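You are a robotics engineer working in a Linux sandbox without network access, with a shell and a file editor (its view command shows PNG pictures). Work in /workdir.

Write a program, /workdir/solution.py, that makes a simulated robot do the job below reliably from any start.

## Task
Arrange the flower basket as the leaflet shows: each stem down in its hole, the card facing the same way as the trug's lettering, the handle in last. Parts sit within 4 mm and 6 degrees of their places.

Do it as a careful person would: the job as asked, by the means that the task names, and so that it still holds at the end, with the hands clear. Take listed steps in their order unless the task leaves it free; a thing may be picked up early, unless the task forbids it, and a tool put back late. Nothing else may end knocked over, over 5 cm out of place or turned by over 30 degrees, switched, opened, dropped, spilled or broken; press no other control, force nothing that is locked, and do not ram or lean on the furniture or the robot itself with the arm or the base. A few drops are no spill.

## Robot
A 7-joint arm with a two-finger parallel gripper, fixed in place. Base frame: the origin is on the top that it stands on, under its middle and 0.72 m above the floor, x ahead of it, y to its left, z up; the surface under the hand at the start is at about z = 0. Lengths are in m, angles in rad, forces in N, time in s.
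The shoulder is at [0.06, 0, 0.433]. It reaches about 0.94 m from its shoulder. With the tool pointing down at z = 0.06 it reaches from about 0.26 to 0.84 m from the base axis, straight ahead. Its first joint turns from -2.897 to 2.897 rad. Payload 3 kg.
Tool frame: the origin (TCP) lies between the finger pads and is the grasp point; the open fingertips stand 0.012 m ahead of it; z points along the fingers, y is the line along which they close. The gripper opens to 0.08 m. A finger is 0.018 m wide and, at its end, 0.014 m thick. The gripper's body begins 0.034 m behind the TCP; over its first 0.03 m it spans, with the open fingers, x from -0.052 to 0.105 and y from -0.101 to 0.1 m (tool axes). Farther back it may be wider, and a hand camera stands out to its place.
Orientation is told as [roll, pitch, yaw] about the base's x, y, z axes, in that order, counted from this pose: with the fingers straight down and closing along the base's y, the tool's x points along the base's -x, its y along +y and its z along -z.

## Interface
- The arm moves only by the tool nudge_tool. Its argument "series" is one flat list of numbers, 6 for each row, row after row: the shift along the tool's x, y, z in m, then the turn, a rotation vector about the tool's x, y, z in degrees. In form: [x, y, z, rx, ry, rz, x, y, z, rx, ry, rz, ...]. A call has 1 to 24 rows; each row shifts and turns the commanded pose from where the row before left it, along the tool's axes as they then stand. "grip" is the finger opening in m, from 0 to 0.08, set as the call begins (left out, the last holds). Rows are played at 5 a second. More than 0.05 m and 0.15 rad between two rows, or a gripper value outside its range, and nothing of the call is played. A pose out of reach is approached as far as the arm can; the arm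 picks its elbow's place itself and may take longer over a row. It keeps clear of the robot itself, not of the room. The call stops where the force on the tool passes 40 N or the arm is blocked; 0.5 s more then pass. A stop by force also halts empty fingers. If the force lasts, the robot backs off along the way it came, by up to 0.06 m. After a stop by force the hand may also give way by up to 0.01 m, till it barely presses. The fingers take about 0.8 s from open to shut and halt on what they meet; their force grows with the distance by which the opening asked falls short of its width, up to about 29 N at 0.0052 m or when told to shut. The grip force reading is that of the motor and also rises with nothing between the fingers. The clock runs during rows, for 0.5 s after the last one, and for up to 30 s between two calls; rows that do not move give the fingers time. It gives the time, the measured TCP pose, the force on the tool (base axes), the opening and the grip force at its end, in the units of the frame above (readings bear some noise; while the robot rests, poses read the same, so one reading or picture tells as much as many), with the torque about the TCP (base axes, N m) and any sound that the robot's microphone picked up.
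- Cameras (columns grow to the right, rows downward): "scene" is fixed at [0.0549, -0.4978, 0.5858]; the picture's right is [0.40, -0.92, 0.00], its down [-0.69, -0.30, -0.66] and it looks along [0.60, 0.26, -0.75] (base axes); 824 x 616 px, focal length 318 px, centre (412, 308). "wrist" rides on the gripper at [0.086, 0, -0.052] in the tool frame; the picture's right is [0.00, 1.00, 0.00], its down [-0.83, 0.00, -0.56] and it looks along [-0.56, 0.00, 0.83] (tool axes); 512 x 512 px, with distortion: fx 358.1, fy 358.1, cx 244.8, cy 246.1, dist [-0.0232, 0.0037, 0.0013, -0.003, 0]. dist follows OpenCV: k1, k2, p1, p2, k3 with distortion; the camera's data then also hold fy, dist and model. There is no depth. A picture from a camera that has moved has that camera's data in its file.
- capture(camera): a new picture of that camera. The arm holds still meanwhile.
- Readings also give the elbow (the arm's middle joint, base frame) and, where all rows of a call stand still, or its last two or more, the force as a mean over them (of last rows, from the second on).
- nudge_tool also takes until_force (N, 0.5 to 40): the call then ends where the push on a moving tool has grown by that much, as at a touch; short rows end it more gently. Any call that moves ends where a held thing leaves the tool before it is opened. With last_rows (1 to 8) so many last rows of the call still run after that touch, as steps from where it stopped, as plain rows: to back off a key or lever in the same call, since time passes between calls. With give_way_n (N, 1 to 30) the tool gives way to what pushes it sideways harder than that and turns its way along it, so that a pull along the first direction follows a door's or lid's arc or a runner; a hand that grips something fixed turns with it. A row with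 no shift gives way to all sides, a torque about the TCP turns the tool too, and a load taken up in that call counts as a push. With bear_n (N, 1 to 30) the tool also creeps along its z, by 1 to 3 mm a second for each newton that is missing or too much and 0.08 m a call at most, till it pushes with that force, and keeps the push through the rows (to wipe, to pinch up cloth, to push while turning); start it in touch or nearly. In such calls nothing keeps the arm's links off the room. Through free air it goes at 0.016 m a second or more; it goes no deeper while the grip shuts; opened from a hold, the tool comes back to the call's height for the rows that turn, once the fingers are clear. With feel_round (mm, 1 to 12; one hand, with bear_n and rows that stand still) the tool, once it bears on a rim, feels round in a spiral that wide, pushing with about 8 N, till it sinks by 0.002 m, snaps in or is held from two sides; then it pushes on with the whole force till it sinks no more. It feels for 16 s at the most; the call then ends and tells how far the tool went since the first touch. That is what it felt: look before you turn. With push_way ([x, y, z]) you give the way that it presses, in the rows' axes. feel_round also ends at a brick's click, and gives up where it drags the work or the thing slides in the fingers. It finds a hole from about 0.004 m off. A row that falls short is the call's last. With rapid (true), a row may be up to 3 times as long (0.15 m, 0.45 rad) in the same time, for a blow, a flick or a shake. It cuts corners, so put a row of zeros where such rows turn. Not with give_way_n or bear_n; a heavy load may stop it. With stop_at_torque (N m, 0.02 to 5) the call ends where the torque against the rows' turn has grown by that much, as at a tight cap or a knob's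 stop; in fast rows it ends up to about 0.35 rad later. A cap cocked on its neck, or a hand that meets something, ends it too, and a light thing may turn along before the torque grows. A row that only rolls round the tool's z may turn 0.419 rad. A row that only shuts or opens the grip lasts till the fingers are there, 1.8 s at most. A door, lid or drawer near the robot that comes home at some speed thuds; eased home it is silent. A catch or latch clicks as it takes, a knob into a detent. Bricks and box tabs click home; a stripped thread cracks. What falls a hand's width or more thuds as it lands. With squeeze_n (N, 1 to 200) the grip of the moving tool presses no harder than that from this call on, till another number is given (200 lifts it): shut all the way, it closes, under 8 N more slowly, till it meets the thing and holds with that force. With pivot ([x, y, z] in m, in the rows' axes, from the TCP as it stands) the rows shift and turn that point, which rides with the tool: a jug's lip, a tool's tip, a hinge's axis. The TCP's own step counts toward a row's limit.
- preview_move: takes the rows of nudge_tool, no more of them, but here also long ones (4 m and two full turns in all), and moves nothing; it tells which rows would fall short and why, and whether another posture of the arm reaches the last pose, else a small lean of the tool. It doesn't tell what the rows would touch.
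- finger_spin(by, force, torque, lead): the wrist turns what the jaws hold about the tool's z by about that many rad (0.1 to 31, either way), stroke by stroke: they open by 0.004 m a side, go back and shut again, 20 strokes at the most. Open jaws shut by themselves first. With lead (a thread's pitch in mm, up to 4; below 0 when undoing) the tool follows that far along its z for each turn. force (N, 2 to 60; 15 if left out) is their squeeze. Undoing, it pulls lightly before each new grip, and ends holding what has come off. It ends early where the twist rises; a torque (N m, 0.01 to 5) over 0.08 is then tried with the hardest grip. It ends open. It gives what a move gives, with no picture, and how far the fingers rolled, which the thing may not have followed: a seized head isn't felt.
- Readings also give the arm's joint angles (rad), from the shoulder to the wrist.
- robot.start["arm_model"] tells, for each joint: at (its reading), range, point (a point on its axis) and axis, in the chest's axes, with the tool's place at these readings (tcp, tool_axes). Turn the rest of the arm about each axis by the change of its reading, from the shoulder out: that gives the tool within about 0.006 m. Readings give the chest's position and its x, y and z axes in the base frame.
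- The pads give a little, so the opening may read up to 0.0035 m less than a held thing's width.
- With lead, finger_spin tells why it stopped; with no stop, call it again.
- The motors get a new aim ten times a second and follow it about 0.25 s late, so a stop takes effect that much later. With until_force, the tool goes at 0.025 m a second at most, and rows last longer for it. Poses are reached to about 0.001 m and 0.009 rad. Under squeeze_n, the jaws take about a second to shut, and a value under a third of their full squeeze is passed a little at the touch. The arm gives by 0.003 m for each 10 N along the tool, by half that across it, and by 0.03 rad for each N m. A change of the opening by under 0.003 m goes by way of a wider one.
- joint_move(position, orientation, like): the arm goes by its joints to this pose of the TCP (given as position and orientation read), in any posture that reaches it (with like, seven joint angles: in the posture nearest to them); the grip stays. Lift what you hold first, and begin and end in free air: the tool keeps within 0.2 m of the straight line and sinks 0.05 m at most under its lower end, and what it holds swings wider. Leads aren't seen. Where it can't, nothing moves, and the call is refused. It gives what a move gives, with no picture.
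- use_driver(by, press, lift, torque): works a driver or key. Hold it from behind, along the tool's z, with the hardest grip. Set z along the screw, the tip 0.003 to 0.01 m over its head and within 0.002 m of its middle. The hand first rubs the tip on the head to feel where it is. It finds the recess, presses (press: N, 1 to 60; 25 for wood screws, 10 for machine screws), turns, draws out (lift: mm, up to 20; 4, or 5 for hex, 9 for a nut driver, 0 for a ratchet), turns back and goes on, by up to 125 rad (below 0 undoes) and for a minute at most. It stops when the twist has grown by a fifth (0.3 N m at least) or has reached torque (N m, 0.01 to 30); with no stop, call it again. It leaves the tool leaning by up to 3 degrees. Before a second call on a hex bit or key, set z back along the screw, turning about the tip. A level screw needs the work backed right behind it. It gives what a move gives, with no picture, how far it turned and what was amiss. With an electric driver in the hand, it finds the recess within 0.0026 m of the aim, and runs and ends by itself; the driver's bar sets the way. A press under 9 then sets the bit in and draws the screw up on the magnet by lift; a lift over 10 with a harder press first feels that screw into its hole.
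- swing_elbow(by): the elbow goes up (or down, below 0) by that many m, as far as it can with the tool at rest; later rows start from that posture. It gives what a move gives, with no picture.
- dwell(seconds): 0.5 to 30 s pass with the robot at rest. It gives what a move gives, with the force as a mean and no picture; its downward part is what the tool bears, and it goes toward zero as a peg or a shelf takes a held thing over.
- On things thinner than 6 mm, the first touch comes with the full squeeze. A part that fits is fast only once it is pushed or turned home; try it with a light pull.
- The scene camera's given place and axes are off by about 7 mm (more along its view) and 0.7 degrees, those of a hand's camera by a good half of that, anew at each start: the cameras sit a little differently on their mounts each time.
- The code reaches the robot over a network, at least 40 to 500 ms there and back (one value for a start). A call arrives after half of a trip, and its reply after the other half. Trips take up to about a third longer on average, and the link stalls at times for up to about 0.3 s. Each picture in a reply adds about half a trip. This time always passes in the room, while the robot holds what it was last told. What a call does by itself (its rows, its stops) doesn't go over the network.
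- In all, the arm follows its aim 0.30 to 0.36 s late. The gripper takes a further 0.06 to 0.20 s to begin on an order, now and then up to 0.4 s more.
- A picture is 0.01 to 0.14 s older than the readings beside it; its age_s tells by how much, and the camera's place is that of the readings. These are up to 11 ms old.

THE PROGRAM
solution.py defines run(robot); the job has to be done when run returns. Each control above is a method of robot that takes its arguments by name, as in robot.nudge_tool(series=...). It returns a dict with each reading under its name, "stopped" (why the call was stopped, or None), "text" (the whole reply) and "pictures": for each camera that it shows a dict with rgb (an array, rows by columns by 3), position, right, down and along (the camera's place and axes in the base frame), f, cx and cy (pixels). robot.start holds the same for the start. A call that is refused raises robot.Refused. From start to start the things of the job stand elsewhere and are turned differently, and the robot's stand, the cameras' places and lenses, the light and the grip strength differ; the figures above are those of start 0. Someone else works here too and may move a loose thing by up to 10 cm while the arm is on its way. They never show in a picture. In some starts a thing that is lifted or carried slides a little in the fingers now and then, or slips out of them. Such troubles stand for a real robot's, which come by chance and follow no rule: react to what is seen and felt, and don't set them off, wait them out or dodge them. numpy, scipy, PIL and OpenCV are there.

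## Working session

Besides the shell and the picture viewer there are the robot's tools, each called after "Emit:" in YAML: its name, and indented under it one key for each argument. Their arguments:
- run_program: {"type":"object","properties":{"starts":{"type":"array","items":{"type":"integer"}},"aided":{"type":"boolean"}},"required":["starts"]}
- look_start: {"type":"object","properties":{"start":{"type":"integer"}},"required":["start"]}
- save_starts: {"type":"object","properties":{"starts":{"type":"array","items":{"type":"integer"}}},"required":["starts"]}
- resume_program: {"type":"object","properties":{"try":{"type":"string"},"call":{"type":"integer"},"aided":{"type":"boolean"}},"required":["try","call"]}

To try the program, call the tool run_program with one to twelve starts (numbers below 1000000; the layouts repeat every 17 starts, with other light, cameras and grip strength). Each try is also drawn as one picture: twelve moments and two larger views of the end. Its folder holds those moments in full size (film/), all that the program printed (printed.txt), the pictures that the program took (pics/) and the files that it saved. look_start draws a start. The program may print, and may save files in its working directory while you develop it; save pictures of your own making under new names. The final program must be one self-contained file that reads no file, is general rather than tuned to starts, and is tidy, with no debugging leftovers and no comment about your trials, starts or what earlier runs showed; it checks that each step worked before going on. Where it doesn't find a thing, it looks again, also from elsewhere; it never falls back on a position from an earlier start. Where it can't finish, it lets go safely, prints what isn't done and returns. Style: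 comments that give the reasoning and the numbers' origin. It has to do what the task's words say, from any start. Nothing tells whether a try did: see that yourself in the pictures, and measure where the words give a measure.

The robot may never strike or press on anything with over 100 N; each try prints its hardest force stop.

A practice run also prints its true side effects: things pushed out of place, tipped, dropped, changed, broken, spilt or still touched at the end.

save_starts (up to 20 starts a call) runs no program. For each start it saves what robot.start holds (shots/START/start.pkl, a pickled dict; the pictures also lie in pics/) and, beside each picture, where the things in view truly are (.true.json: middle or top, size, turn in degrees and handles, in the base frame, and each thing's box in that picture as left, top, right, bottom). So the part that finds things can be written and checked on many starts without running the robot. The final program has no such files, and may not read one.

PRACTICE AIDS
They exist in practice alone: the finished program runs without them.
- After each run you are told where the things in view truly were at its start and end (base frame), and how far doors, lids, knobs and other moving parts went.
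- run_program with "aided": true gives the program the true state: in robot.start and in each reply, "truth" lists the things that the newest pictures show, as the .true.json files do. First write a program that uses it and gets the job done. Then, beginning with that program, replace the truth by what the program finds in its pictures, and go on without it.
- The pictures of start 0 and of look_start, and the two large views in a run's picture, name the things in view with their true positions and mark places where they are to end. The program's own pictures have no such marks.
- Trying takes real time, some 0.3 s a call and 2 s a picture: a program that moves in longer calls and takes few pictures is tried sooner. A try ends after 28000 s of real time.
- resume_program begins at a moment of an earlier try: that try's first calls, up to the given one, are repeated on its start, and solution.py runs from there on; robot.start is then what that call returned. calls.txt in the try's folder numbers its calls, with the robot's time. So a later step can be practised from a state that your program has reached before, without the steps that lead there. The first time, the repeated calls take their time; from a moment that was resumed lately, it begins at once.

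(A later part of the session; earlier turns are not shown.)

```bash
cd /workdir && awk '/START/{f=1} f' runs/028_start86/log.txt | tr -s ' ' | cut -c1-200 | grep -v "rows \[\|went \[\|POSTURE\|follow\|big <\|FINAL\|sweep\|guesses" | grep -i -n "daisy\|MISHAP\|no grip\|LAY" | head -70
```

```text
9:[72|126|24] START <daisy [0.204 0.113 0.015] z[-0.76 -0.64 0.11] err[ 1. -1.4 -0.5] dtilt-0>
10:[72|126|24] START <daisy [0.39 0.205 0.012] z[-0.18 0.97 0.19] err[ 0.3 -0.5 -0.1] dtilt0>
17:[72|126|29] LAY ANEW <daisy [0.204 0.113 0.015] z[-0.76 -0.64 0.11] err[ 1. -1.4 -0.5] dtilt-0> -108/w40/z102/o56R 3.49
18:[77|145|29] stays <daisy [0.204 0.113 0.015] z[-0.76 -0.64 0.11] err[ 1. -1.4 -0.5] dtilt-0> <daisy [0.203 0.114 0.015] z[-0.76 -0.64 0.11] err[ 0.4 0.3 -0.5] dtilt-0> 1 0.759 1 0.002
19:[78|147|29] reached <daisy [0.203 0.114 0.015] z[-0.76 -0.64 0.11] err[ 0.4 0.3 -0.5] dtilt-0> [ 0.5 0.2 -30.7] [1.3 0.9 0.1]
20:[78|147|29] no grip 0.0562
21:[80|150|29] MISHAP the fingers did not get the daisy
25:[88|161|32] settle <daisy [0.203 0.112 0.016] z[-0.76 -0.64 0.11] err[ 0.5 -1.8 -0.5] dtilt-0> 2 0.757 0.799 [0.6 0.63 0.24 0.55 0.73 0.55 0.73]
26:[88|161|36] LAY ANEW <red rose [0.196 0.019 0.015] z[-0.57 -0.82 0. ] err[-0. -1.9 0. ] dtilt-0> 95/w4/z14/o33R 3.29
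31:[108|216|51] LAY ANEW <daisy [0.203 0.112 0.016] z[-0.76 -0.64 0.11] err[ 0.5 -1.8 -0.5] dtilt-0> -108/w40/z102/o56R 3.66
32:[112|238|52] stays <daisy [0.203 0.112 0.016] z[-0.76 -0.64 0.11] err[ 0.5 -1.8 -0.5] dtilt-0> <daisy [0.203 0.114 0.016] z[-0.76 -0.64 0.11] err[ 0.2 0.2 -0.4] dtilt-0> 1 0.812 1 0.00224
33:[113|241|52] reached <daisy [0.203 0.114 0.016] z[-0.76 -0.64 0.11] err[ 0.2 0.2 -0.4] dtilt-0> [ -0.7 -0.9 -29.1] [0.4 0.7 0.3]
34:[113|241|52] no grip 0.0561
35:[115|244|52] MISHAP the fingers did not get the daisy
38:[125|259|54] settle <daisy [0.203 0.111 0.019] z[-0.79 -0.61 -0.04] err[-0.1 -2.7 3. ] dtilt8> 2 0.638 0.54 [ 0.33 0.35 -0.13]
86:[218|446|78] LAY ANEW <pink rose [ 0.301 -0.044 0.015] z[ 1. -0.01 0. ] err[ 0.4 -0.8 0. ] dtilt-0> 102/w4/z14/o20R 2.25
116:[286|591|88] stays <daisy [0.39 0.205 0.012] z[-0.18 0.97 0.19] err[ 0.3 -0.5 -0.1] dtilt0> <daisy [0.389 0.205 0.012] z[-0.17 0.97 0.19] err[-0.5 -1. -0.4] dtilt-0> 4 0.745 1 0.00155
117:[286|591|88] stays <daisy [0.202 0.112 0.019] z[-0.79 -0.61 -0.04] err[-0.8 -2.4 3. ] dtilt8> <daisy [0.203 0.111 0.019] z[-0.8 -0.6 -0.03] err[ 0.5 -3.2 2.8] dtilt8> 4 0.698 1 0.00204
132:[302|621|93] LAY ANEW <lavender [0.265 0.273 0.08 ] z[-0.01 -0.01 1. ] err[-0.8 0.2 -0.5] dtilt-0> 45/w14/z118/o30 0.338
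138:[322|663|98] LAY ANEW <red rose [0.317 0.315 0.01 ] z[-0.42 0.88 0.24] err[ 0.2 -1.1 0. ] dtilt-1> rim/w26/z59/o42R 3.4
146:[352|731|106] MISHAP the red rose is no longer where it was
163:[388|795|111] PLAN daisy in hole 2 of the back row inf None None
164:[388|795|112] LAY ANEW <daisy [0.389 0.205 0.012] z[-0.17 0.97 0.19] err[-0.5 -1. -0.4] dtilt-0> 87/w40/z102/o56R 2.01
165:[393|807|114] stays <daisy [0.389 0.205 0.012] z[-0.17 0.97 0.19] err[-0.5 -1. -0.4] dtilt-0> <daisy [0.39 0.206 0.012] z[-0.18 0.96 0.19] err[-0.4 -0. -0.5] dtilt-0> 1 0.735 1 0.00144
166:[395|812|114] reached <daisy [0.39 0.206 0.012] z[-0.18 0.96 0.19] err[-0.4 -0. -0.5] dtilt-0> [0. 0.1 0.7] [0. 0.2 0.4]
168:[410|850|117] settle <daisy [ 0.498 -0.401 0.012] z[-0.67 -0.72 0.19] err[ 0.5 -0.5 0.9] dtilt-1> 2 0.652 0.706 [ 0.54 0.55 -0.11 0.61 0.37 0.62]
169:[410|850|119] PLAN daisy in hole 2 of the back row 0.311 <daisy [ 0.498 -0.401 0.012] z[-0.67 -0.72 0.19] err[ 0.5 -0.5 0.9] dtilt-1> 35/w40/z102/o56
170:[413|856|119] stays <daisy [ 0.498 -0.401 0.012] z[-0.67 -0.72 0.19] err[ 0.5 -0.5 0.9] dtilt-1> <daisy [ 0.499 -0.401 0.012] z[-0.67 -0.72 0.19] err[ 0.7 -0.7 0.9] dtilt-1> 1 0.851 1 0.000315
171:[415|861|119] reached <daisy [ 0.499 -0.401 0.012] z[-0.67 -0.72 0.19] err[ 0.7 -0.7 0.9] dtilt-1> [-0.3 0.1 -0.4] [ 0.6 -0.4 -0.8]
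175:[420|874|120] gauge <daisy [ 0.35 -0.027 0.184] z[0. 0. 1.] err[-0.2 0.3 1.3] dtilt-1> <daisy [ 0.35 -0.028 0.183] z[-0.01 0.02 1. ] err[ 0.1 -1.1 0.5] dtilt0> [0.5 0.4 0.7] [-1. 0.3 0.7] 0.0184
178:[427|883|121] above <daisy [0.349 0.044 0.129] z[-0.01 0. 1. ] err[ 0.5 -0.5 0.8] dtilt0>
179:[429|889|121] felt <daisy [0.35 0.044 0.097] z[-0. 0. 1.] err[ 0.6 -0.6 0.6] dtilt0> [0.9 0.6] depth 27.4 of 0.028 [-0.1 -0.5 1.5] False False
182:[434|896|121] present <daisy [0.349 0.044 0.096] z[-0. 0. 1.] err[ 0. 0.7 -0. ] dtilt-3> 18 18 0.749
183:[434|896|121] PLAN daisy in hole 4 of the back row inf None None
184:[434|896|130] PLAN daisy in hole 4 of the back row inf None None
185:[434|896|144] MISHAP the daisy is out of the hand's reach
189:[439|929|145] stays <daisy [0.204 0.111 0.019] z[-0.8 -0.6 -0.03] err[ 0.6 -3.1 2.8] dtilt8> <daisy [0.203 0.111 0.019] z[-0.79 -0.61 -0.03] err[ 0.5 -2.8 2.8] dtilt8> 2 0.529 0.887 0.000776
194:[439|929|145] present <daisy [0.349 0.044 0.096] z[-0. 0. 1.] err[ 0.4 1.3 -0. ] dtilt-3> 35 18 0.732
195:[439|929|145] PLAN daisy in hole 4 of the back row inf None None
196:[439|929|154] PLAN daisy in hole 4 of the back row inf None None
197:[439|929|167] MISHAP the daisy is out of the hand's reach
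199:[444|958|168] stays <daisy [0.203 0.111 0.019] z[-0.79 -0.61 -0.03] err[ 0.2 -3.2 2.8] dtilt8> <daisy [0.203 0.112 0.019] z[-0.77 -0.63 -0.03] err[-0.2 -2.2 2.8] dtilt8> 2 0.604 0.99 0.0027
202:[444|958|168] present <daisy [0.349 0.044 0.096] z[-0. 0. 1.] err[ 0.4 1.3 -0. ] dtilt-3> 36 18 0.762
203:[444|958|168] PLAN daisy in hole 4 of the back row inf None None
204:[444|958|177] PLAN daisy in hole 4 of the back row inf None None
205:[444|958|189] MISHAP the daisy is out of the hand's reach
206:[448|984|190] stays <daisy [0.203 0.112 0.019] z[-0.77 -0.63 -0.03] err[-0.2 -2.2 2.8] dtilt8> <daisy [0.203 0.112 0.019] z[-0.77 -0.63 -0.03] err[ 0.2 -2.2 2.8] dtilt8> 2 0.59 0.981 0.000514
208:[448|984|190] present <daisy [0.349 0.044 0.096] z[-0. 0. 1.] err[ 0.4 1.3 -0. ] dtilt-3> 36 18 0.739
209:[448|984|190] PLAN daisy in hole 4 of the back row inf None None
210:[448|984|199] PLAN daisy in hole 4 of the back row inf None None
211:[448|984|210] MISHAP the daisy is out of the hand's reach
213:[452|1010|211] stays <daisy [0.203 0.112 0.019] z[-0.77 -0.63 -0.03] err[ 0.1 -2.3 2.8] dtilt8> <daisy [0.203 0.112 0.019] z[-0.77 -0.64 -0.03] err[ 0.1 -1.9 2.8] dtilt8> 2 0.615 0.984 0.000697
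216:[452|1010|211] present <daisy [0.349 0.044 0.096] z[-0. 0. 1.] err[ 0.4 1.3 -0. ] dtilt-3> 36 18 0.766
217:[452|1010|211] PLAN daisy in hole 4 of the back row inf None None
218:[452|1010|221] PLAN daisy in hole 4 of the back row inf None None
219:[452|1010|234] MISHAP the daisy is out of the hand's reach
221:[456|1038|235] stays <daisy [0.203 0.112 0.019] z[-0.77 -0.64 -0.03] err[ 0.3 -2.1 2.8] dtilt8> <daisy [0.203 0.112 0.019] z[-0.77 -0.64 -0.03] err[ 0.5 -2.1 2.8] dtilt8> 2 0.632 0.971 0.000337
223:[456|1038|235] present <daisy [0.349 0.044 0.096] z[-0. 0. 1.] err[ 0.4 1.3 -0. ] dtilt-3> 36 18 0.729
224:[456|1038|235] PLAN daisy in hole 4 of the back row inf None None
225:[456|1038|243] PLAN daisy in hole 4 of the back row inf None None
226:[456|1038|255] MISHAP the daisy is out of the hand's reach
228:[460|1064|256] stays <daisy [0.203 0.112 0.019] z[-0.77 -0.64 -0.03] err[ 0.4 -1.9 2.8] dtilt8> <daisy [0.203 0.112 0.019] z[-0.77 -0.64 -0.03] err[ 0.2 -1.9 2.8] dtilt8> 2 0.61 0.98 0.000321
231:[460|1064|256] present <daisy [0.349 0.044 0.096] z[-0. 0. 1.] err[ 0.4 1.3 -0. ] dtilt-3> 36 18 0.763
232:[460|1064|256] PLAN daisy in hole 4 of the back row inf None None
233:[460|1064|266] PLAN daisy in hole 4 of the back row inf None None
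234:[460|1064|281] MISHAP the daisy is out of the hand's reach
236:[464|1094|282] stays <daisy [0.204 0.112 0.019] z[-0.77 -0.64 -0.03] err[ 0.6 -2.2 2.8] dtilt8> <daisy [0.204 0.112 0.019] z[-0.77 -0.64 -0.03] err[ 0.7 -2. 2.8] dtilt8> 2 0.611 0.965 0.000327
238:[464|1094|282] present <daisy [0.349 0.044 0.096] z[-0. 0. 1.] err[ 0.4 1.3 -0. ] dtilt-3> 36 18 0.732
239:[464|1094|282] PLAN daisy in hole 4 of the back row inf None None
240:[464|1094|291] PLAN daisy in hole 4 of the back row inf None None
```

```bash
cd /workdir && cat parts/85_plan.py
```

```text
# ---------------------------------------------------------------------------------------------
# Holds: the ways in which the fingers can take each kind of thing.
# ---------------------------------------------------------------------------------------------

# In the thing's frame: the tool, and the point that is gripped. Then the width between the shut
# fingers, the opening to come with, and a cost for how much less sure this hold is than the
# best. A rough hold serves only to move a thing aside. Last, the squeeze to take it with.
Hold = namedtuple("Hold", "tool point width opening cost rough squeeze", defaults=(FULL,))


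def backed(tools, by):
    return tools @ pose((0, 0, -by))


def hold_at(point, width, opening, cost, lean=0, roll=0, turn=0, depth=0.0, rough=False):
    """A hold on a point that lies depth ahead of the TCP. From above and closing along y, the
    tool is turned about z, rolled about x and then leans about its own y (degrees); a positive
    lean lowers the camera. The pads end 12 mm ahead of the TCP, so depth costs more and more."""
    turn, roll, lean = np.radians((turn, roll, lean))
    rotation = spin(turn * UP) @ spin((roll, 0, 0)) @ spin((0, -lean, 0)) @ TOOL_DOWN
    return Hold(backed(pose(point, rotation), depth), np.array(point, float), width, opening,
                cost + 8000 * depth ** 2, rough)


def flower_holds(kind, stems, tips):
    """Across the head; across the stem at some heights, and roughly at some near the tip; and,
    where the hand only fits along the stem, on the head's rim with the last 12 mm of the fingers."""
    low, high, radius = kind.drum
    head, holds = (0, 0, (low + high) / 2), []
    for lean, side in itertools.product((0, 20, 35, 45, 55, 65, 75, 90, 105, 120, 135), (1, -1)):
        holds += [hold_at(head, 2 * radius, 2 * radius + spare, 0.004 * lean + 35 * (0.016 - spare),
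                          side * lean, depth=depth, rough=lean > 90)
                  for depth in (0, 0.004, 0.008, 0.011)[:3 + (kind is LAVENDER)] for spare in (0.016, 0.008)]
        holds += [hold_at((0, 0, z), 2 * STEM, opening, 0.2 + 0.004 * lean + 35 * (0.02 - opening),
                          side * lean, depth=depth, rough=lean > 105 or z in tips)
                  for z in (stems + tips) * (lean > 50) for depth in (0.003, 0.008) for opening in (0.02, 0.012)]
    # On a rose's small rim the fingers meet the calyx too, and a hard squeeze would pop it out.
    low, cost, squeeze = (low - 0.008, 2.6, 2 * GENTLE) if kind in ROSES else (low, 1.6, FULL)
    return holds + [hold_at((0, 0, (low + high) / 2), high - low, high - low + spare,
                            cost - 8000 * radius ** 2 + 35 * (0.016 - spare),
                            roll=roll, depth=radius, rough=True)._replace(squeeze=squeeze)
                    for roll in (90, -90) for spare in (0.016, 0.008) if kind is not LAVENDER]


def brick_holds():
    """Across its top edge, as the trug's sides come up to 20 mm under that; roughly, farther down."""
    return [hold_at((x, 0, z), 0.054, opening, 12 * abs(x) + 0.01 * abs(lean) + 30 * (OPEN - opening),
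                    lean, depth=depth, rough=z < 0.05)
            for x in (0, -0.025, 0.025, -0.05, 0.05, -0.07, 0.07) for z, depth in ((0.054, 0), (0.054, 0.007), (0.046, 0))
            for lean in (0, -12, 12, -24, 24, -36, 36, -50, 50) for opening in (OPEN, 0.066)]


def card_holds():
    """By its edges or by its faces."""
    return [hold_at((0, -0.0013, 0.066), width, width + 0.018, cost + 0.004 * abs(lean), side * lean,
                    turn=turn + half, depth=depth)
            for width, turn, cost in ((0.04, 90, 0), (0.0026, 0, 0.3)) for half in (0, 180)
            for lean in (0, 9, 16, 25, 35, 45, 60, 75) for side in (1, -1) for depth in (0, 0.006, 0.011)]


def handle_holds():
    """On its wrap, which has eight flats: between two of them it would turn in the fingers. From
    45 degrees to one side the camera sees the far leg's tip, which tells best how it hangs."""
    return [hold_at((0, 0, BAR_Z), 2 * WRAP, 0.04, cost + extra, lean, roll, depth=depth)
            for roll, cost in ((-45, 0), (45, 0), (0, 1.2), (-90, 0.7), (90, 0.7)) for depth in (0, 0.004, 0.008)
            for lean, extra in ((0, 0), (-15, 0.25), (-33, 0.5), (15, 1.5))]


def self_clear(kind, holds):
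    """The holds in which only the pads touch the thing."""
    itself = Obstacles([kind.shape])
    return [hold for hold in holds if itself.hand_gap(hold.tool[None], hand_boxes(hold.opening), 0.001) > -0.001]


HOLDS = {kind: self_clear(kind, holds) for kind, holds in {
    **{rose: flower_holds(rose, (0.034,), (0.014,)) for rose in ROSES},
    DAISY: flower_holds(DAISY, (0.05, 0.072), (0.03,)),
    SUNFLOWER: flower_holds(SUNFLOWER, (0.07, 0.1), (0.04,)), LAVENDER: flower_holds(LAVENDER, (0.07,), ()),
    BRICK: brick_holds(), CARD: card_holds(), HANDLE: handle_holds()}.items()}
# A card that lies flat is too thin to aim at: the fingers stop over its edges and feel for the table.
OVER_FLAT_CARD = [hold_at((0, -0.0013, 0.061), 0.04, 0.056, -6000 * depth ** 2, side * lean, turn=turn, depth=depth)
                  for turn in (90, 270) for lean in (90, 96, 83, 75) for side in (1, -1) for depth in (0.014, 0.017)]


def lies_flat(thing):
    return thing.kind is CARD and abs(thing.frame[2, 1]) > 0.95


def laid_flat(card):
    """The frame of a card that lies flat; pictures tell its slant badly. Face up, it rests on its
    top edge and on the end of its pick, 0.1 rad aslant."""
    slant = -np.pi / 2 - 0.1 if card.frame[2, 1] < 0 else np.pi / 2
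    return pose(card.anchor, spin(yaw_of(card.frame) * UP) @ spin((slant, 0, 0))) @ inverse(pose(CARD.anchor[1]))


def unseen_tip(hold):
    """A cost for holds in which the camera cannot check the tip that is to find a hole: it sees
    from 0 to 69 degrees off the tool's z, and the head hides what lies behind it."""
    eye = carry(hold.tool, (0.086, 0, -0.052))
    x, _, z = -eye @ hold.tool[:3, :3]
    return 0.7 * (not 0.03 < np.arctan2(-x, z) < 1.15 or norm(eye[:2]) < 0.25 * eye[2])


# ---------------------------------------------------------------------------------------------
# Planning: choosing a hold with which a thing can be both picked up and set where it is to go.
# ---------------------------------------------------------------------------------------------

# The tool's poses before, at and after a pick or a setting down, and the posture at the first.
Move = namedtuple("Move", "cost joints stops")
BACK_OFF, HOVER, RELEASE = 0.06, 0.052, 0.009
ROOMY = 0.005  # a gap that costs nothing


def twins(kind, frame):
    """The frames that stand for the same pose of a thing. A flower's begin with y level."""
    if kind in FLOWERS:
        level, third = across(frame[:3, 2])
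        return pose(frame[:3, 3], np.column_stack([-third, level, frame[:3, 2]]) @ yaws(15))
    return frame @ pose(rotation=yaws(360 if kind is CARD else 180))


def narrowest(ways, openings, obstacles, least=0.0):
    """The hand's narrowest gap along each of some ways, up to ROOMY. Once it is under least, the
    rest of a way is left out."""
    gaps, openings = np.full(len(ways[0]), ROOMY), np.broadcast_to(openings, len(ways[0]))
    for opening, way in itertools.product(np.unique(openings), ways):
        left = (gaps > least) & (openings == opening)
        if left.any():
            gaps[left] = np.minimum(gaps[left], obstacles.hand_gap(way[left], hand_boxes(opening), ROOMY))
    return gaps


def tightness(gaps):
    return np.where(gaps > 0, 100 * (ROOMY - gaps), np.inf)


def workable(tools, least=0.0):
    """A quick first test: the shut hand is over the table, the fingers point no more than 20
    degrees upward, and the wrist, 0.21 m behind them, is within the arm's 0.8 m."""
    middles, halves, room = hand_boxes(0.01)
    lowest = tools[:, 2, :3] @ middles.T - np.abs(tools[:, 2, :3]) @ halves.T - room
    return (tools[:, 2, 3] + lowest.min(1) > least) & (tools[:, 2, 2] < 0.35) \
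        & (norm(carry(tools, (0, 0, -0.21)) - (0.06, 0, 0.433)) < 0.795)


def moves(arm, tools, costs, stops_of, obstacles, most):
    """Yields the index and the Move of poses that the arm can work at, the cheaper ones first.
    For an index, stops_of gives the stops with the arm as it is on coming and on going, or None."""
    order = cheapest(costs)[:most]
    for first in range(0, len(order), 40):
        batch = order[first:first + 40]
        joints, strain = arm.reachable(tools[batch], obstacles, effort=0.02)
        for best in cheapest(costs[batch] + strain)[:20]:
            stops, coming, going = stops_of(batch[best])
            if stops is None:
                continue
            before = arm.follows(joints[best], stops[1::-1], obstacles)
            after = None if before is None else arm.follows(before, stops, obstacles)
            if after is not None and any(coming.exits(before, stops[0], obstacles)) \
                    and any(going.exits(after, stops[2], obstacles)):
                yield batch[best], Move(costs[batch[best]] + strain[best], before, stops)


def turned(point, axis, angles):
    """The motions that turn things about a line."""
    return pose(point, spin(np.multiply.outer(angles, axis))) @ pose(-point)


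def grips(thing, rough):
    """Pairs of a hold and the tool's pose for it on a thing where it is, with or without the rough
    ones. Fingers may also come askew, by up to 45 degrees and with a wider opening, at the card's
    faces or, roughly, at a flower that lies. They swing a thin thing into line as they shut. By
    its edges they may tip the card over the 4 degrees of play in its hole, for 2 cm more reach,
    and the brick by 15 degrees, which takes the hand's body past the handle wherever the brick is."""
    found, is_flower = [], thing.kind in FLOWERS
    frames = twins(thing.kind, laid_flat(thing) if lies_flat(thing) else thing.frame)
    for hold in OVER_FLAT_CARD if lies_flat(thing) else HOLDS[thing.kind]:
        if hold.rough and not rough:
            continue
        point, thin = carry(thing.frame, hold.point), hold.width < 0.015
        askew = rough and not thing.upright and hold.opening - hold.width < 0.01 if is_flower \
            else thing.kind is CARD and thin
        steps = 2 * askew
        if lies_flat(thing):  # the more the hand leans, the less of the pads reaches down to it
            hold, steps = hold._replace(cost=hold.cost + 6 * norm((frames[0] @ hold.tool)[:2, 2])), 3 * rough
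        for angle in 0.38 * np.arange(-steps, steps + 1):
            wider = (0.022 if hold.width < 0.025 else 0.008) * min(np.tan(abs(angle)), 1)
            own = hold._replace(opening=round(hold.opening + wider, 3), cost=hold.cost + 1.5 * abs(angle))
            tools = turned(point, UP, angle) @ frames @ hold.tool
            for frame, tool in zip(*(each[workable(tools, -0.004)] for each in (frames, tools))):
                found.append((own if thin or not angle else own._replace(tool=inverse(frame) @ tool, rough=True), tool))
        if thing.kind is CARD and thing.upright and not thin:
            tools = turned(thing.frame[:3, 3] + HOLE_DEPTH / 2 * UP, thing.frame[:3, 1], (-0.07, 0.07)) @ thing.frame @ hold.tool
            found += [(hold._replace(cost=hold.cost + 1, squeeze=GENTLE), tool) for tool in tools[workable(tools)]]
        if thing.kind is BRICK and hold.rough:
            tools = shifted(turned(point, thing.frame[:3, 0], (-0.26, 0.26)), 0.005 * UP)[:, None] @ frames @ hold.tool
            found += [(hold._replace(cost=hold.cost + 1, squeeze=2 * GENTLE), tool) for tool in tools.reshape(-1, 4, 4)]
    return found


def varied(thing, pairs, obstacles):
    """For a thing in a tight corner: holds that lie between the listed ones, by small random
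    changes to those that come nearest to fitting."""
    chance, found = np.random.default_rng(0), []
    tools, openings = np.array([tool for _, tool in pairs]), [hold.opening for hold, _ in pairs]
    gaps = narrowest([tools], openings, obstacles, -1)
    for index in np.argsort([0.003 * hold.cost for hold, _ in pairs] - gaps)[:60]:
        hold, tool = pairs[index]
        is_flower, point = thing.kind in FLOWERS, carry(thing.frame, hold.point)
        for lean, roll, swing, side, depth in chance.uniform(-1, 1, (40, 5)):
            change = turned(carry(inverse(hold.tool), hold.point), (0, 1, 0), 0.13 * lean) \
                @ pose((0.005 * side, 0, 0.002 * depth))
            swung = turned(point, UP, 0.15 * swing * is_flower) \
                @ turned(point, thing.frame[:3, 2], 0.13 * roll * is_flower)
            found.append((hold._replace(tool=hold.tool @ change, cost=hold.cost + 0.2), swung @ tool @ change))
    return found


def off_centre(pairs):
    """For a thing that lies on the table: rough holds with the hand to one side and wider open. As
    the fingers shut, one of them sweeps the thing to the middle; it must not pass over it."""
    found = []
    for (hold, tool), aside in itertools.product(pairs, (-0.02, -0.01, 0.01, 0.02)):
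        if hold.opening + 2 * abs(aside) <= OPEN and abs(aside * tool[2, 1]) < 0.003:
            own = hold._replace(opening=round(hold.opening + 2 * abs(aside), 3), cost=hold.cost + 30 * abs(aside))
            found.append((own, shifted(tool, aside * tool[:3, 1] * (1, 1, 0))))
    return found


def approaches(thing, tools, openings, obstacles):
    """For each pose the direction that the open hand best comes from, and a cost. That is along
    the fingers if it can be; their gap is a slot, so it may also be aslant."""
    itself, costs, comes = Obstacles([thing.shape()]), np.full(len(tools), np.inf), np.zeros((len(tools), 3))
    own = np.flatnonzero(workable(tools))
    own = own[narrowest([tools[own]], openings[own], obstacles) > 0]
    for direction in -np.concatenate([cone(0), cone(0.5, count=8), cone(1.1, count=2)]):
        slant = 0.5 * np.arccos(-direction[2])
        left = own[costs[own] > slant + 0.3]
        come = tools[left, :3, :3] @ direction
        ways = [shifted(tools[left], by * come) for by in (BACK_OFF, 0.021, 0, 0.007, 0.04, 0.014, 0.029)]
        cost = tightness(narrowest(ways, openings[left], obstacles)) + slant
        clear = np.flatnonzero(cost < costs[left])
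        clear = clear[narrowest([way[clear] for way in ways], openings[left[clear]], itself, -0.001) > -0.001]
        costs[left[clear]], comes[left[clear]] = cost[clear], come[clear]
    return comes, costs


def picks(arm, thing, pairs, obstacles, extra=lambda hold: 0):
    """Yields holds with the Move that picks a thing up in them; extra gives each a further cost."""
    holds, tools = [hold for hold, _ in pairs], np.reshape([tool for _, tool in pairs], (-1, 4, 4))
    comes, costs = approaches(thing, tools, np.array([hold.opening for hold in holds]), obstacles)
    costs += 1.5 * np.abs(tools[:, 2, 1]) * (not thing.upright)  # best with both fingers equally low
    for index in np.flatnonzero(np.isfinite(costs)):
        costs[index] += holds[index].cost + extra(holds[index])
    touching = min(obstacles.load_gap(thing.frame[None], thing.balls(thing.frame))[0], 0)

    def stops_of(index):
        """What stands in a hole leaves straight up, by 5 mm more than the hole is deep; anything
        else may also leave as the hand came. It may not run into more than it touches now."""
        tool, hold = tools[index], holds[index]
        load = Thing(thing.kind, inverse(hold.tool)).balls(np.eye(4))
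        in_hole = thing.upright and thing.kind is not BRICK
        for leave in [0.033 * UP] if in_hole else [0.04 * UP, BACK_OFF * comes[index]]:
            way = shifted(tool, np.linspace(0, 1, 5)[:, None] * leave)
            if leave[2] > 0.01 and obstacles.hand_gap(way, hand_boxes(hold.width)).min() > 0 \
                    and obstacles.load_gap(way, load).min() > touching - 0.003:
                return ([shifted(tool, BACK_OFF * comes[index]), tool, way[-1]],
                        arm.holding(hold.opening, NO_BALLS), arm.holding(hold.width, load))
        return None, None, None

    for index, move in moves(arm, tools, costs, stops_of, obstacles, 480):
        yield holds[index], move


def setting(goals, grasp, width, obstacles):
    """The tool's poses that bring a thing held at grasp to each of some goals, and their costs."""
    tools = goals @ grasp
    costs, own = np.full(len(tools), np.inf), workable(tools)
    if width < 0.005:  # a head that drops on fingers that held its stem is dragged along by them
        own &= (goals[:, 2, 2] < 0.7) | (goals[:, 2, 3] < goals[:, 2, 3].min(initial=1) + 0.001)
    ways = [backed(tools[own], by) for by in (0, 0.015, 0.04)] + [shifted(tools[own], up * UP) for up in (0.02, HOVER)]
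    costs[own] = tightness(narrowest(ways, min(width + RELEASE, OPEN), obstacles))
    return tools, costs


def best_setting(arm, kind, goals, costs, grasp, width, obstacles):
    """The Move that sets a thing held at grasp at the best of some goals, or None."""
    tools, tight = setting(goals, grasp, width, obstacles)
    arms = arm.holding(width, Thing(kind, np.eye(4)).balls(grasp)), arm.holding(width + RELEASE, NO_BALLS)

    def stops_of(index):
        return [shifted(tools[index], HOVER * UP), tools[index], backed(tools[index], 0.04)], *arms

    return next((move for _, move in moves(arm, tools, costs + tight, stops_of, obstacles, 120)), None)


def best_transfer(arm, thing, pairs, goals, costs, obstacles, extra):
    """The cost, the hold and the pick that serve best to bring a thing to one of some goals, or
    None. Of the first three holds that work at both ends it takes the cheapest."""
    rough, settings, found = {}, {}, []

    def at_goal(hold):
        key = hold.tool.tobytes()
        if key not in rough:
            rough[key] = (costs + setting(goals, hold.tool, hold.width, obstacles)[1]).min()
        return rough[key] + extra(hold)

    for hold, pick in itertools.islice(picks(arm, thing, pairs, obstacles, at_goal), 40):
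        key = hold.tool.tobytes()
        if key not in settings:
            settings[key] = best_setting(arm, thing.kind, goals, costs, hold.tool, hold.width, obstacles)
            if settings[key]:
                found.append((pick.cost - rough[key] + settings[key].cost, hold, pick))
        if len(found) > 2 or found and pick.cost > found[0][0] + 0.3:
            break
    return min(found, key=lambda each: each[0], default=None)
```

```bash
cd /workdir && awk '/START/{f=1} f' runs/028_start86/log.txt | tr -s ' ' | cut -c1-200 | sed -n '17,30p;44,56p'; for d in runs/*_start{1,18,35,52,69}; do echo $d; grep -A4 "LAY ANEW <daisy \[0.2" $d/log.txt 2>/dev/null | tr -s ' ' | grep "LAY\|went\|reached"| cut -c1-200 | head -6; tail -1 $d/printed.txt 2>/dev/null | cut -c1-100; done
```

```text
[72|126|29] LAY ANEW <daisy [0.204 0.113 0.015] z[-0.76 -0.64 0.11] err[ 1. -1.4 -0.5] dtilt-0> -108/w40/z102/o56R 3.49
[73|132|29] rows [ 0.6032 0.403 -0.0755 2.9247 0.8763 0.4429 -0.2727]
[76|145|29] went [12] True [ 0.543 0.4 -0.026 2.932 0.84 0.424 -0.244]
[77|145|29] stays <daisy [0.204 0.113 0.015] z[-0.76 -0.64 0.11] err[ 1. -1.4 -0.5] dtilt-0> <daisy [0.203 0.114 0.015] z[-0.76 -0.64 0.11] err[ 0.4 0.3 -0.5] dtilt-0> 1 0.759 1 0.002
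[78|147|29] reached <daisy [0.203 0.114 0.015] z[-0.76 -0.64 0.11] err[ 0.4 0.3 -0.5] dtilt-0> [ 0.5 0.2 -30.7] [1.3 0.9 0.1]
[78|147|29] no grip 0.0562
[80|150|29] MISHAP the fingers did not get the daisy
[81|151|30] rows [ 0.6793 -0.1152 -0.2288 2.5961 0.1808 1.3608 0.5559]
[82|154|30] went [1] True [ 0.658 -0.119 -0.206 2.599 0.182 1.361 0.553]
[83|154|30] sweep [0.22 0.1 0.015] 124 62
[85|159|30] went [0, 'S', 1] True [ 0.405 -0.152 -0.056 2.662 -0.199 1.196 -1.126]
[86|159|30] sweep [0.22 0.1 0.015] 62 0
[86|159|30] stays <flower board [0.179 0.255 0.017] z[0. 0. 1.] err[ 0.3 -1.9 -0. ] dtilt0 dyaw0.0> <flower board [0.179 0.255 0.017] z[-0. 0. 1.] err[ 0. -2. -0.] dtilt0 dyaw-0.0> 2 0.814 0.856 0.000
[86|159|30] stays <red rose [0.195 0.02 0.015] z[-0.56 -0.83 0. ] err[-0.5 -1.4 0. ] dtilt-0> <red rose [0.196 0.019 0.015] z[-0.57 -0.82 0. ] err[-0. -1.9 0. ] dtilt-0> 2 0.98 1 0.000993
[104|210|39] rows [-0.6645 0.4943 -0.1854 2.0674 0.6872 0.7179 1.3679]
[105|212|39] went [1] True [-0.686 0.492 -0.164 2.07 0.681 0.714 1.37 ]
[107|216|39] went [0, 'S', 0] True [-1.114 0.363 0.271 2.334 -0.099 0.52 -0.155]
[108|216|39] settle <red rose [ 0.466 -0.402 0.015] z[-0.15 -0.99 -0. ] err[-0. -1.1 -0.1] dtilt0> 2 0.767 0.943 [-0.23 0.73 0.02 -0.07 0.25 0.66 0.88]
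[108|216|51] LAY ANEW <daisy [0.203 0.112 0.016] z[-0.76 -0.64 0.11] err[ 0.5 -1.8 -0.5] dtilt-0> -108/w40/z102/o56R 3.66
[111|238|52] went [0, 'S', 1] True [ 0.99 0.454 -0.389 2.883 1.019 0.597 -0.398]
[112|238|52] stays <daisy [0.203 0.112 0.016] z[-0.76 -0.64 0.11] err[ 0.5 -1.8 -0.5] dtilt-0> <daisy [0.203 0.114 0.016] z[-0.76 -0.64 0.11] err[ 0.2 0.2 -0.4] dtilt-0> 1 0.812 1 0.00224
[113|241|52] reached <daisy [0.203 0.114 0.016] z[-0.76 -0.64 0.11] err[ 0.2 0.2 -0.4] dtilt-0> [ -0.7 -0.9 -29.1] [0.4 0.7 0.3]
[113|241|52] no grip 0.0561
[115|244|52] MISHAP the fingers did not get the daisy
[115|244|52] rows [ 1.1622 -0.149 -0.7156 2.5984 0.125 1.3505 0.6129]
[116|246|52] went [1] True [ 1.166 -0.159 -0.724 2.604 0.122 1.349 0.618]
[117|246|52] sweep [0.22 0.1 0.015] 122 61
runs/009_start1
runs/011_start1
15 0 40
runs/013_start1
undone 3 cpu 53 calls 39
runs/016_start1
undone 12 cpu 38 calls 153
runs/020_start1
undone 12 cpu 799 calls 103
runs/027_start1
undone 10 cpu 46 calls 236
runs/006_start18
end 54.0 104.1 17:40:20
runs/014_start35
[82|171|57] LAY ANEW <daisy [0.203 0.113 0.016] z[-0.76 -0.65 0.11] err[ 0.2 -1. -0.4] dtilt-0> -108/w40/z102/o56R 3.45
[86|191|57] reached <daisy [0.203 0.113 0.016] z[-0.76 -0.64 0.11] err[ 0.2 -0.6 -0.4] dtilt-0> [ -0.1 -0.1 -33.7] [-0.1 0.2 0.4]
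[120|279|97] LAY ANEW <daisy [0.203 0.113 0.015] z[-0.76 -0.64 0.11] err[ 0.4 -0.7 -0.6] dtilt-0> -108/w40/z102/o56R 3.69
[125|305|98] reached <daisy [0.203 0.114 0.015] z[-0.76 -0.64 0.11] err[ 0.4 -0.3 -0.6] dtilt-0> [ -0.6 0. -26.9] [-0.6 0. 0.5]
undone 11 cpu 168 calls 252
runs/019_start52
undone 11 cpu 232 calls 279
runs/021_start52
j6 0.9 False [ 0.85  0.08 -1.12  2.66 -2.65 -0.39  1.74] [ 0.56 -0.04 -0.59  2.63 -1.53  0.9   0.64]
runs/022_start52
  0.9  0.01 0.02 0.01 0.02 0.07
runs/023_start52
ooooooooooooooooooooooooooooooooooooooooooo-oooooooooooooooooooooooooooooooooooooooooooooooooooooooo
runs/024_start52
undone 10 cpu 33 calls 135
runs/*_start69
```

```bash
cd /workdir && cat parts/20_clearance.py; cat dev/t_map.py; cat tmp/d53.py; sed -n 1,80p dev/lib.py | cut -c1-220
```

```text
# ---------------------------------------------------------------------------------------------
# Clearance. Things are boxes and balls; the hand is boxes along its own axes, the arm balls.
# ---------------------------------------------------------------------------------------------

NO_BALLS = np.zeros((0, 4))
Shape = namedtuple("Shape", "boxes balls", defaults=((), NO_BALLS))


def box(frame, low, high):
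    """The box between two corners given in frame, as its middle's pose and its half sizes."""
    low, high = np.asarray(low, float), np.asarray(high, float)
    return frame @ pose((low + high) / 2), np.abs(high - low) / 2


def rod(start, end, radius):
    """A round bar as a row of balls (x, y, z, radius), a radius apart."""
    count = int(np.ceil(norm(np.subtract(end, start)) / radius)) + 1
    return np.column_stack([np.linspace(start, end, count), np.full(count, radius)])


def bounds(balls):
    """The middle and the radius of one ball round them all."""
    middle = balls[:, :3].mean(0)
    return middle, (norm(balls[:, :3] - middle) + balls[:, 3]).max()


def carry_balls(frame, balls):
    return np.column_stack([carry(frame, balls[:, :3]), balls[:, 3]])


# The hand as (low corner, high corner, room to leave), in the tool's axes. The spans are the
# data sheet's, split into parts as the scene camera shows them. The arm tracks to 1 mm and
# 0.01 rad, so the room grows from 1.5 mm at the fingers to 10 mm at the wrist.
HAND_PARTS = (
    ((-0.023, -0.102, -0.060), (0.023, 0.102, -0.034), 0.004),   # body, finger side
    ((-0.032, -0.104, -0.125), (0.032, 0.104, -0.060), 0.006),   # body, flange side, cable
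    ((-0.053, -0.020, -0.082), (-0.020, 0.020, -0.042), 0.004),  # box on its back
    ((0.074, -0.014, -0.082), (0.110, 0.014, -0.044), 0.004),    # camera
    ((0.020, -0.007, -0.100), (0.080, 0.007, -0.064), 0.004),    # camera's boom
    ((-0.046, -0.097, -0.150), (0.046, 0.046, -0.098), 0.008),   # last link with its buttons
    ((-0.046, -0.046, -0.260), (0.046, 0.046, -0.150), 0.010),   # wrist
)
# A finger as (half width, thickness, from z, to z): it thickens toward its root.
FINGER_PARTS = ((0.009, 0.0145, -0.009, 0.012), (0.010, 0.021, -0.020, -0.009),
                (0.0105, 0.027, -0.036, -0.020))
FINGER_ROOM = 0.0015
ARM_ROOM = 0.015
# The robot's own stand, as the scene camera shows it: foot, plate, the base's back, mast, and
# the base's round column.
STAND = Shape([box(np.eye(4), (-0.140, -0.125, 0.00), (0.125, 0.140, 0.07)),
               box(np.eye(4), (-0.200, -0.140, 0.07), (0.153, 0.218, 0.10)),
               box(np.eye(4), (-0.100, -0.097, 0.10), (0.050, 0.097, 0.20)),
               box(np.eye(4), (-0.190, 0.130, 0.10), (-0.110, 0.210, 1.20))],
              np.linspace((0.06, 0, 0.11, 0.078), (0.06, 0, 0.45, 0.06), 12))


def slab(height):
    """All that is under a height."""
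    return Shape([box(np.eye(4), (-3, -3, -1), (3, 3, height))])


def hand_boxes(opening, fingers=True, body=True):
    """Middles, half sizes and the room to leave, for the hand at a finger opening."""
    parts = list(HAND_PARTS) if body else []
    if fingers:
        parts += [((-half, side * opening / 2, low), (half, side * (opening / 2 + thick), high),
                   FINGER_ROOM) for side in (-1, 1) for half, thick, low, high in FINGER_PARTS]
    low, high, room = (np.array(column, float) for column in zip(*parts))
    return (low + high) / 2, np.abs(high - low) / 2, room


def outside(offsets, halves):
    """Signed distance from boxes, of points told from their middles along their axes."""
    excess = np.abs(offsets) - halves
    return norm(np.maximum(excess, 0)) + np.minimum(excess.max(-1), 0)


def boxes_apart(frames, halves, middles, own_halves):
    """Widest gap over the 15 separating axes between boxes at frames (n) and each of some
    boxes (m) that lie along the axes: n x m, below 0 where they overlap."""
    rotation = frames[:, :3, :3]
    slant = np.abs(rotation)
    offset = frames[:, None, :3, 3] - middles
    gap = (np.abs(offset) - own_halves - (slant @ halves[..., None])[:, None, :, 0]).max(-1)
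    gap = np.maximum(gap, (np.abs(offset @ rotation) - halves[:, None] - own_halves @ slant).max(-1))
    theirs = slant[:, :, [1, 2, 0]] * halves[:, None, [2, 0, 1]] \
        + slant[:, :, [2, 0, 1]] * halves[:, None, [1, 2, 0]]
    for i, j, k in ((0, 1, 2), (1, 2, 0), (2, 0, 1)):
        span = np.abs(offset[..., k, None] * rotation[:, None, j]
                      - offset[..., j, None] * rotation[:, None, k])
        ours = own_halves[:, j, None] * slant[:, None, k] + own_halves[:, k, None] * slant[:, None, j]
        length = np.sqrt(np.maximum(1 - rotation[:, None, i] ** 2, 0))
        edge = (span - ours - theirs[:, None, i]) / np.maximum(length, 1e-3)
        gap = np.maximum(gap, np.where(length > 1e-3, edge, -np.inf).max(-1))
    return gap


class Obstacles:
    """A set of shapes that the hand, the arm and what they hold must keep off."""

    FAR = 0.06  # gaps wider than this are all alike

    def __init__(self, shapes):
        self.shapes = list(shapes)
        boxes = [each for shape in self.shapes for each in shape.boxes]
        self.frames = np.array([frame for frame, _ in boxes]).reshape(-1, 4, 4)
        self.halves = np.array([half for _, half in boxes]).reshape(-1, 3)
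        self.back = inverse(self.frames)
        self.clusters = [(shape.balls, *bounds(shape.balls)) for shape in self.shapes if len(shape.balls)]

    def _from_boxes(self, points):
        """Distance of each point (n) from each box (m): n x m."""
        return outside(carry(self.back, points), self.halves[:, None]).T

    def point_gap(self, points):
        """Distance from each point to the nearest shape, up to FAR at least."""
        flat = points.reshape(-1, 3)
        gap = self._from_boxes(flat).min(1, initial=1.0)
        for balls, middle, size in self.clusters:
            near = np.flatnonzero(norm(flat - middle) - size < np.minimum(gap, 2.5 * self.FAR))
            if len(near):
                apart = cdist(flat[near], balls[:, :3]) - balls[:, 3]
                gap[near] = np.minimum(gap[near], apart.min(1))
        return gap.reshape(points.shape[:-1])

    def hand_gap(self, tools, hand, far=FAR):
        """What is left, beyond the room it needs, between the hand and the shapes at each pose."""
        middles, halves, room = hand
        gap, back = np.full(len(tools), far), inverse(tools)
        # A ball of 0.19 m round the middle of the hand's body holds all of it.
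        core, reach = carry(tools, (0.0, 0.0, -0.11)), 0.19 + far
        which, other = np.nonzero(self._from_boxes(core) < reach)
        apart = boxes_apart(back[which] @ self.frames[other], self.halves[other], middles, halves)
        np.minimum.at(gap, which, (apart - room).min(1))
        for balls, middle, size in self.clusters:
            if norm(core - middle).min(initial=9) > reach + size:
                continue
            rough = outside(carry(back, middle)[:, None] - middles, halves) - size - room
            which, part = np.nonzero(rough < gap[:, None])
            local = carry(back[which], balls[:, :3]) - middles[part, None]
            apart = (outside(local, halves[part, None]) - balls[:, 3]).min(1) - room[part]
            np.minimum.at(gap, which, apart)
        return gap

    def load_gap(self, tools, load):
        """The same for balls that ride with the tool."""
        gap = np.full(len(tools), self.FAR)
        for balls in np.array_split(load, len(load) // 40 + 1) if len(load) else []:
            middle, size = bounds(balls)
            near = self.point_gap(carry(tools, middle)) < size + gap
            apart = self.point_gap(carry(tools[near], balls[:, :3])) - balls[:, 3]
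            gap[near] = np.minimum(gap[near], apart.min(1))
        return gap

    def hides(self, eyes, points):
        """Whether the shapes hide each of some points from each eye: eyes x points."""
        ways, runs = unit(eyes[:, None] - points), np.geomspace(0.002, 0.22, 18)[:, None]
        return self.point_gap(points[:, None] + runs * ways[:, :, None]).min(-1) < 0
exec(open('/workdir/dev/lib.py').read())
tmap=topmap
def topmap(w,size=640,c=None,r=0.55):
    im=np.full((size,size,3),40,np.uint8)
    pts=np.concatenate([t.points for t in w.things]+[np.zeros((1,3))]); c=(pts.min(0)+pts.max(0))/2 if c is None else c
    px=lambda P:np.round(np.stack([size/2-(P[...,1]-c[1])*size/2/r,size/2-(P[...,0]-c[0])*size/2/r],-1)).astype(np.int32)
    def bx(f,h,col,fill=False):
        P=cv2.convexHull(px(carry(f,corners(-h,h))))
        cv2.fillConvexPoly(im,P,col) if fill else cv2.polylines(im,[P],True,col,1)
    for f,h in w.walls.boxes: bx(f,h,(70,70,70) if h[2]>0.6 else (50,60,80),True)
    for f,h in STAND.boxes: bx(f,h,(200,200,200))
    for t in w.things:
        col=PAL.get(t.kind.marks[0][0],(255,255,255)); s=t.shape()
        for f,h in s.boxes: bx(f,h,col)
        for b in s.balls: cv2.circle(im,tuple(map(int,px(b[:3]))),max(1,int(b[3]*size/2/r)),col,-1)
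    T=w.one(TRUG).frame; cv2.line(im,*[tuple(map(int,p)) for p in px(carry(T,[(-0.05,-0.04,0),(0.05,-0.04,0)]))],(0,255,255),2)
    return im
def pw(run):
    w=rworld(run); w.things=[Thing(KINDS[n],f) for n,f in pickle.load(open('/workdir/tmp/%s.things'%run,'rb'))]; return w
RUNS={int(r.split('start')[1].split('.')[0]):os.path.basename(r)[:-7] for r in glob.glob('/workdir/tmp/*.things')}
if __name__=='__main__' and 'map' in sys.argv[0]:
    ims=[]
    for k in sys.argv[1:]:
        im=topmap(pw(RUNS[int(k)]),600); cv2.putText(im,k,(5,20),0,0.7,(255,255,255)); ims.append(im)
    cv2.imwrite('/workdir/tmp/a.png',np.vstack([np.hstack(ims[i:i+3]) for i in range(0,len(ims),3)]))
exec(open('dev/lib.py').read())
def job_of(w):
    j=Job.__new__(Job); j.world=w; j.arm=w.arm; j.basket=Basket(w); j.failed=[]; j.laid=Counter(); return j
if __name__=='__main__' and 'd53' in sys.argv[0]:
  w=rworld('019_start53','end.pkl'); arm=w.arm; th=w.one(BRICK); ob=w.obstacles(th); job=job_of(w)
  h,m=job.any_pick(th,ob,True); print(h,m)
  w.things.remove(th)
  for k in (BRICK,CARD,HANDLE):
    t0=time.process_time(); g,c=job.resting_places(k); hh=h if k is BRICK else HOLDS[k][0]; s=best_setting(arm,k,g,c,hh.tool,hh.width,ob); print(k.name,len(g),np.sort(c)[:4],s and (s.cost,(s.stops[1]@inverse(hh.tool))[:3,2:]),time.process_time()-t0)
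  for r in sorted(glob.glob('runs/019*/world.pkl')):
    w=rworld(r.split('/')[1]); w.things.remove(w.one(BRICK)); g,c=job_of(w).resting_places(BRICK); print(r,len(g),c.min(initial=9))
import glob,pickle,json,sys,os,time
sys.path.insert(0,'/workdir/dev')
from mont import mont
for f in sorted(glob.glob('/workdir/parts/*.py')): exec(compile(open(f).read(),f,'exec'))
np.set_printoptions(suppress=True,linewidth=200,precision=4)
def blank_fingers(picture, tool, width):
    for middle, half, _ in zip(*hand_boxes(width, body=False)): picture.blank(carry(tool, corners(middle - half, middle + half)))
def start_of(i): return pickle.load(open(f'/workdir/shots/{i}/start.pkl','rb'))
DATA={int(d.split('start')[1].split('/')[0]):d for d in sorted(glob.glob('/workdir/runs/00[89]_start*/data.pkl'))}
def load(i):
    S=pickle.load(open(DATA[i],'rb')); w=Camera(); pics=[]; T=[]
    for s in S:
        s['data']['rgb']=cv2.imdecode(s['data']['rgb'],1)
        if s['cam']=='wrist':
            p=Picture(s['data'],w); p.tool=s['tool']; p.width=s['width']; p.tag=s['tag']; p.joints=s['joints']; blank_fingers(p,p.tool,p.width); pics.append(p)
        for t in s['truth']:
            if not any(t['name']==u['name'] and norm(np.subtract(t['centre'],u['centre']))<0.004 for u in T): T.append(t)
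    return pics,T
def tframe(T,name):
    t=[t for t in T if name in t['name']][0]; return flat_pose(*t['centre'][:2],np.radians(t['yaw']),t['foot_top_z'][0])
def bgr(p): return np.ascontiguousarray(p.rgb[...,::-1])
def crop(im,c,r,z=1):
    M=np.array([[z,0,r*z-c[0]*z],[0,z,r*z-c[1]*z]],float); return cv2.warpAffine(im,M,(int(2*r*z),int(2*r*z)),flags=cv2.INTER_CUBIC)
def cload(i):
    pics,T=load(i); pics[0].camera.error=pickle.load(open('/workdir/dev/cal.pkl','rb'))[i]; return pics,T
def rect(p,frame,u,v,xr,yr,res,grid=0.01,gain=1.0):
    """plane through frame's origin spanned by local axes u,v"""
    X,Y=np.meshgrid(np.arange(xr[0],xr[1],res),np.arange(yr[1],yr[0],-res))
    P=carry(frame,X[...,None]*np.array(u,float)+Y[...,None]*np.array(v,float))
    im=cv2.remap(bgr(p),p.pixels(P).astype(np.float32),None,cv2.INTER_CUBIC)
    im=np.clip(im*gain,0,255).astype(np.uint8)
    if grid:
        for x in np.arange(np.ceil(xr[0]/grid),xr[1]/grid):
            c=int(round((x*grid-xr[0])/res)); cv2.line(im,(c,0),(c,5),(0,255,255))
            if x%2==0: cv2.putText(im,'%d'%round(x*grid*1000),(c-10,15),0,0.3,(0,255,255))
            for y in np.arange(np.ceil(yr[0]/grid),yr[1]/grid):
                r=int(round((yr[1]-y*grid)/res)); im[min(r,im.shape[0]-1),min(c,im.shape[1]-1)]=(0,255,255)
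        for y in np.arange(np.ceil(yr[0]/grid),yr[1]/grid):
            r=int(round((yr[1]-y*grid)/res)); cv2.line(im,(0,r),(5,r),(0,255,255))
            if y%2==0: cv2.putText(im,'%d'%round(y*grid*1000),(6,r+3),0,0.3,(0,255,255))
    return im
KN={'trug':TRUG,'brick':BRICK,'flower board':RACK,'handle board':BOARD,'leaflet':LEAFLET,'cane':HANDLE,'card':CARD,'red':RED_ROSE,'pink':PINK_ROSE,'daisy':DAISY,'sunfl':SUNFLOWER,'laven':LAVENDER}
MID={'trug':(0,0,.025),'brick':(0,0,.029),'flower board':(0,0,.017),'handle board':(0,0,.018),'leaflet':(0,.0965,.133),'cane':(0,0,.101),'card':(0,0,.037),'red':(0,0,.036),'pink':(0,0,.036),'daisy':(0,0,.054),'sunfl':(0,
def terr(T,n,th):
    c=carry(th.frame,MID[n]); L=[t for t in T if n in t['name'] or ('board' in n and 'board' in t['name'])]
    if not L: return None,None
    t=min(L,key=lambda t:norm(c-t['centre'])); return c-t['centre'],t
PAL={'blue':(255,100,0),'green':(0,200,0),'wood':(40,90,140),'yellow':(0,255,255),'purple':(255,0,160),'pink':(200,150,255),'red':(0,0,255),'pale':(255,255,255)}
def maskim(p):
    im=np.zeros(p.rgb.shape,np.float32)
    for k,c in PAL.items():
        m=p.mask(k)[...,None]/255.; im=im*(1-m)+m*np.array(c)
    return (im*(p.clear[...,None]>0)).astype(np.uint8)
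def draw(im,p,th,col=(0,255,255)):
    pts,_,_=outline(th.kind.parts,th.frame,p)
    for x,y in p.pixels(pts):
        if 0<=x<im.shape[1]-1 and 0<=y<im.shape[0]-1: im[int(round(y)),int(round(x))]=col
    return im
KINDS={k.name:k for k in KN.values()}
def rload(d,name='world.pkl'):
    d=d if '/' in d else '/workdir/runs/'+d
    W=pickle.load(open(d+'/'+name,'rb')); cam=Camera(); cam.error=W['error']; cam.balance=W['balance']; pics=[]
    files=sorted(glob.glob(d+'/pics/*_wrist.png'),key=lambda f:int(os.path.basename(f).split('_')[0]))
    for m,f in zip(W['pics'],files[1:]):
        j=json.load(open(f[:-3]+'json')); j['rgb']=cv2.imread(f)[...,::-1]
        p=Picture(j,cam); p.__dict__.update(m); blank_fingers(p,p.tool,p.width); pics.append(p)
    W['things']=[Thing(KINDS[n],f) for n,f in W['things']]
    return pics,W
def zoom(p,th,size=250,margin=1.25,mask=False,gain=1.0,col=(0,255,255),pts=None):
    px=p.pixels(th.points if pts is None else pts); c=(px.min(0)+px.max(0))/2; r=min(max((px.max(0)-px.min(0)).max()/2*margin,15),300); z=size/2/r
    M=np.array([[z,0,size/2-c[0]*z],[0,z,size/2-c[1]*z]]); im=cv2.warpAffine(maskim(p) if mask else np.clip(bgr(p)*gain,0,255).astype(np.uint8),M,(size,size),flags=cv2.INTER_CUBIC)
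    q=p.pixels(outline(th.kind.parts,th.frame,p)[0])@M[:,:2].T+M[:,2]
    for x,y in q: cv2.circle(im,(int(round(x)),int(round(y))),0,col,-1)
    cv2.putText(im,str(getattr(p,'call','')),(2,12),0,0.4,(255,255,255))
    return im
class FakeEyes: pass
def rworld(run,name='world.pkl'):
    pics,W=rload(run,name); st=start_of(int(run.split('start')[1])%17)
    class R: start=st
    arm=Arm(R); arm.joints=W['joints']; arm.tool=arm.aim=arm.chain.forward(arm.joints[None])[0]
```

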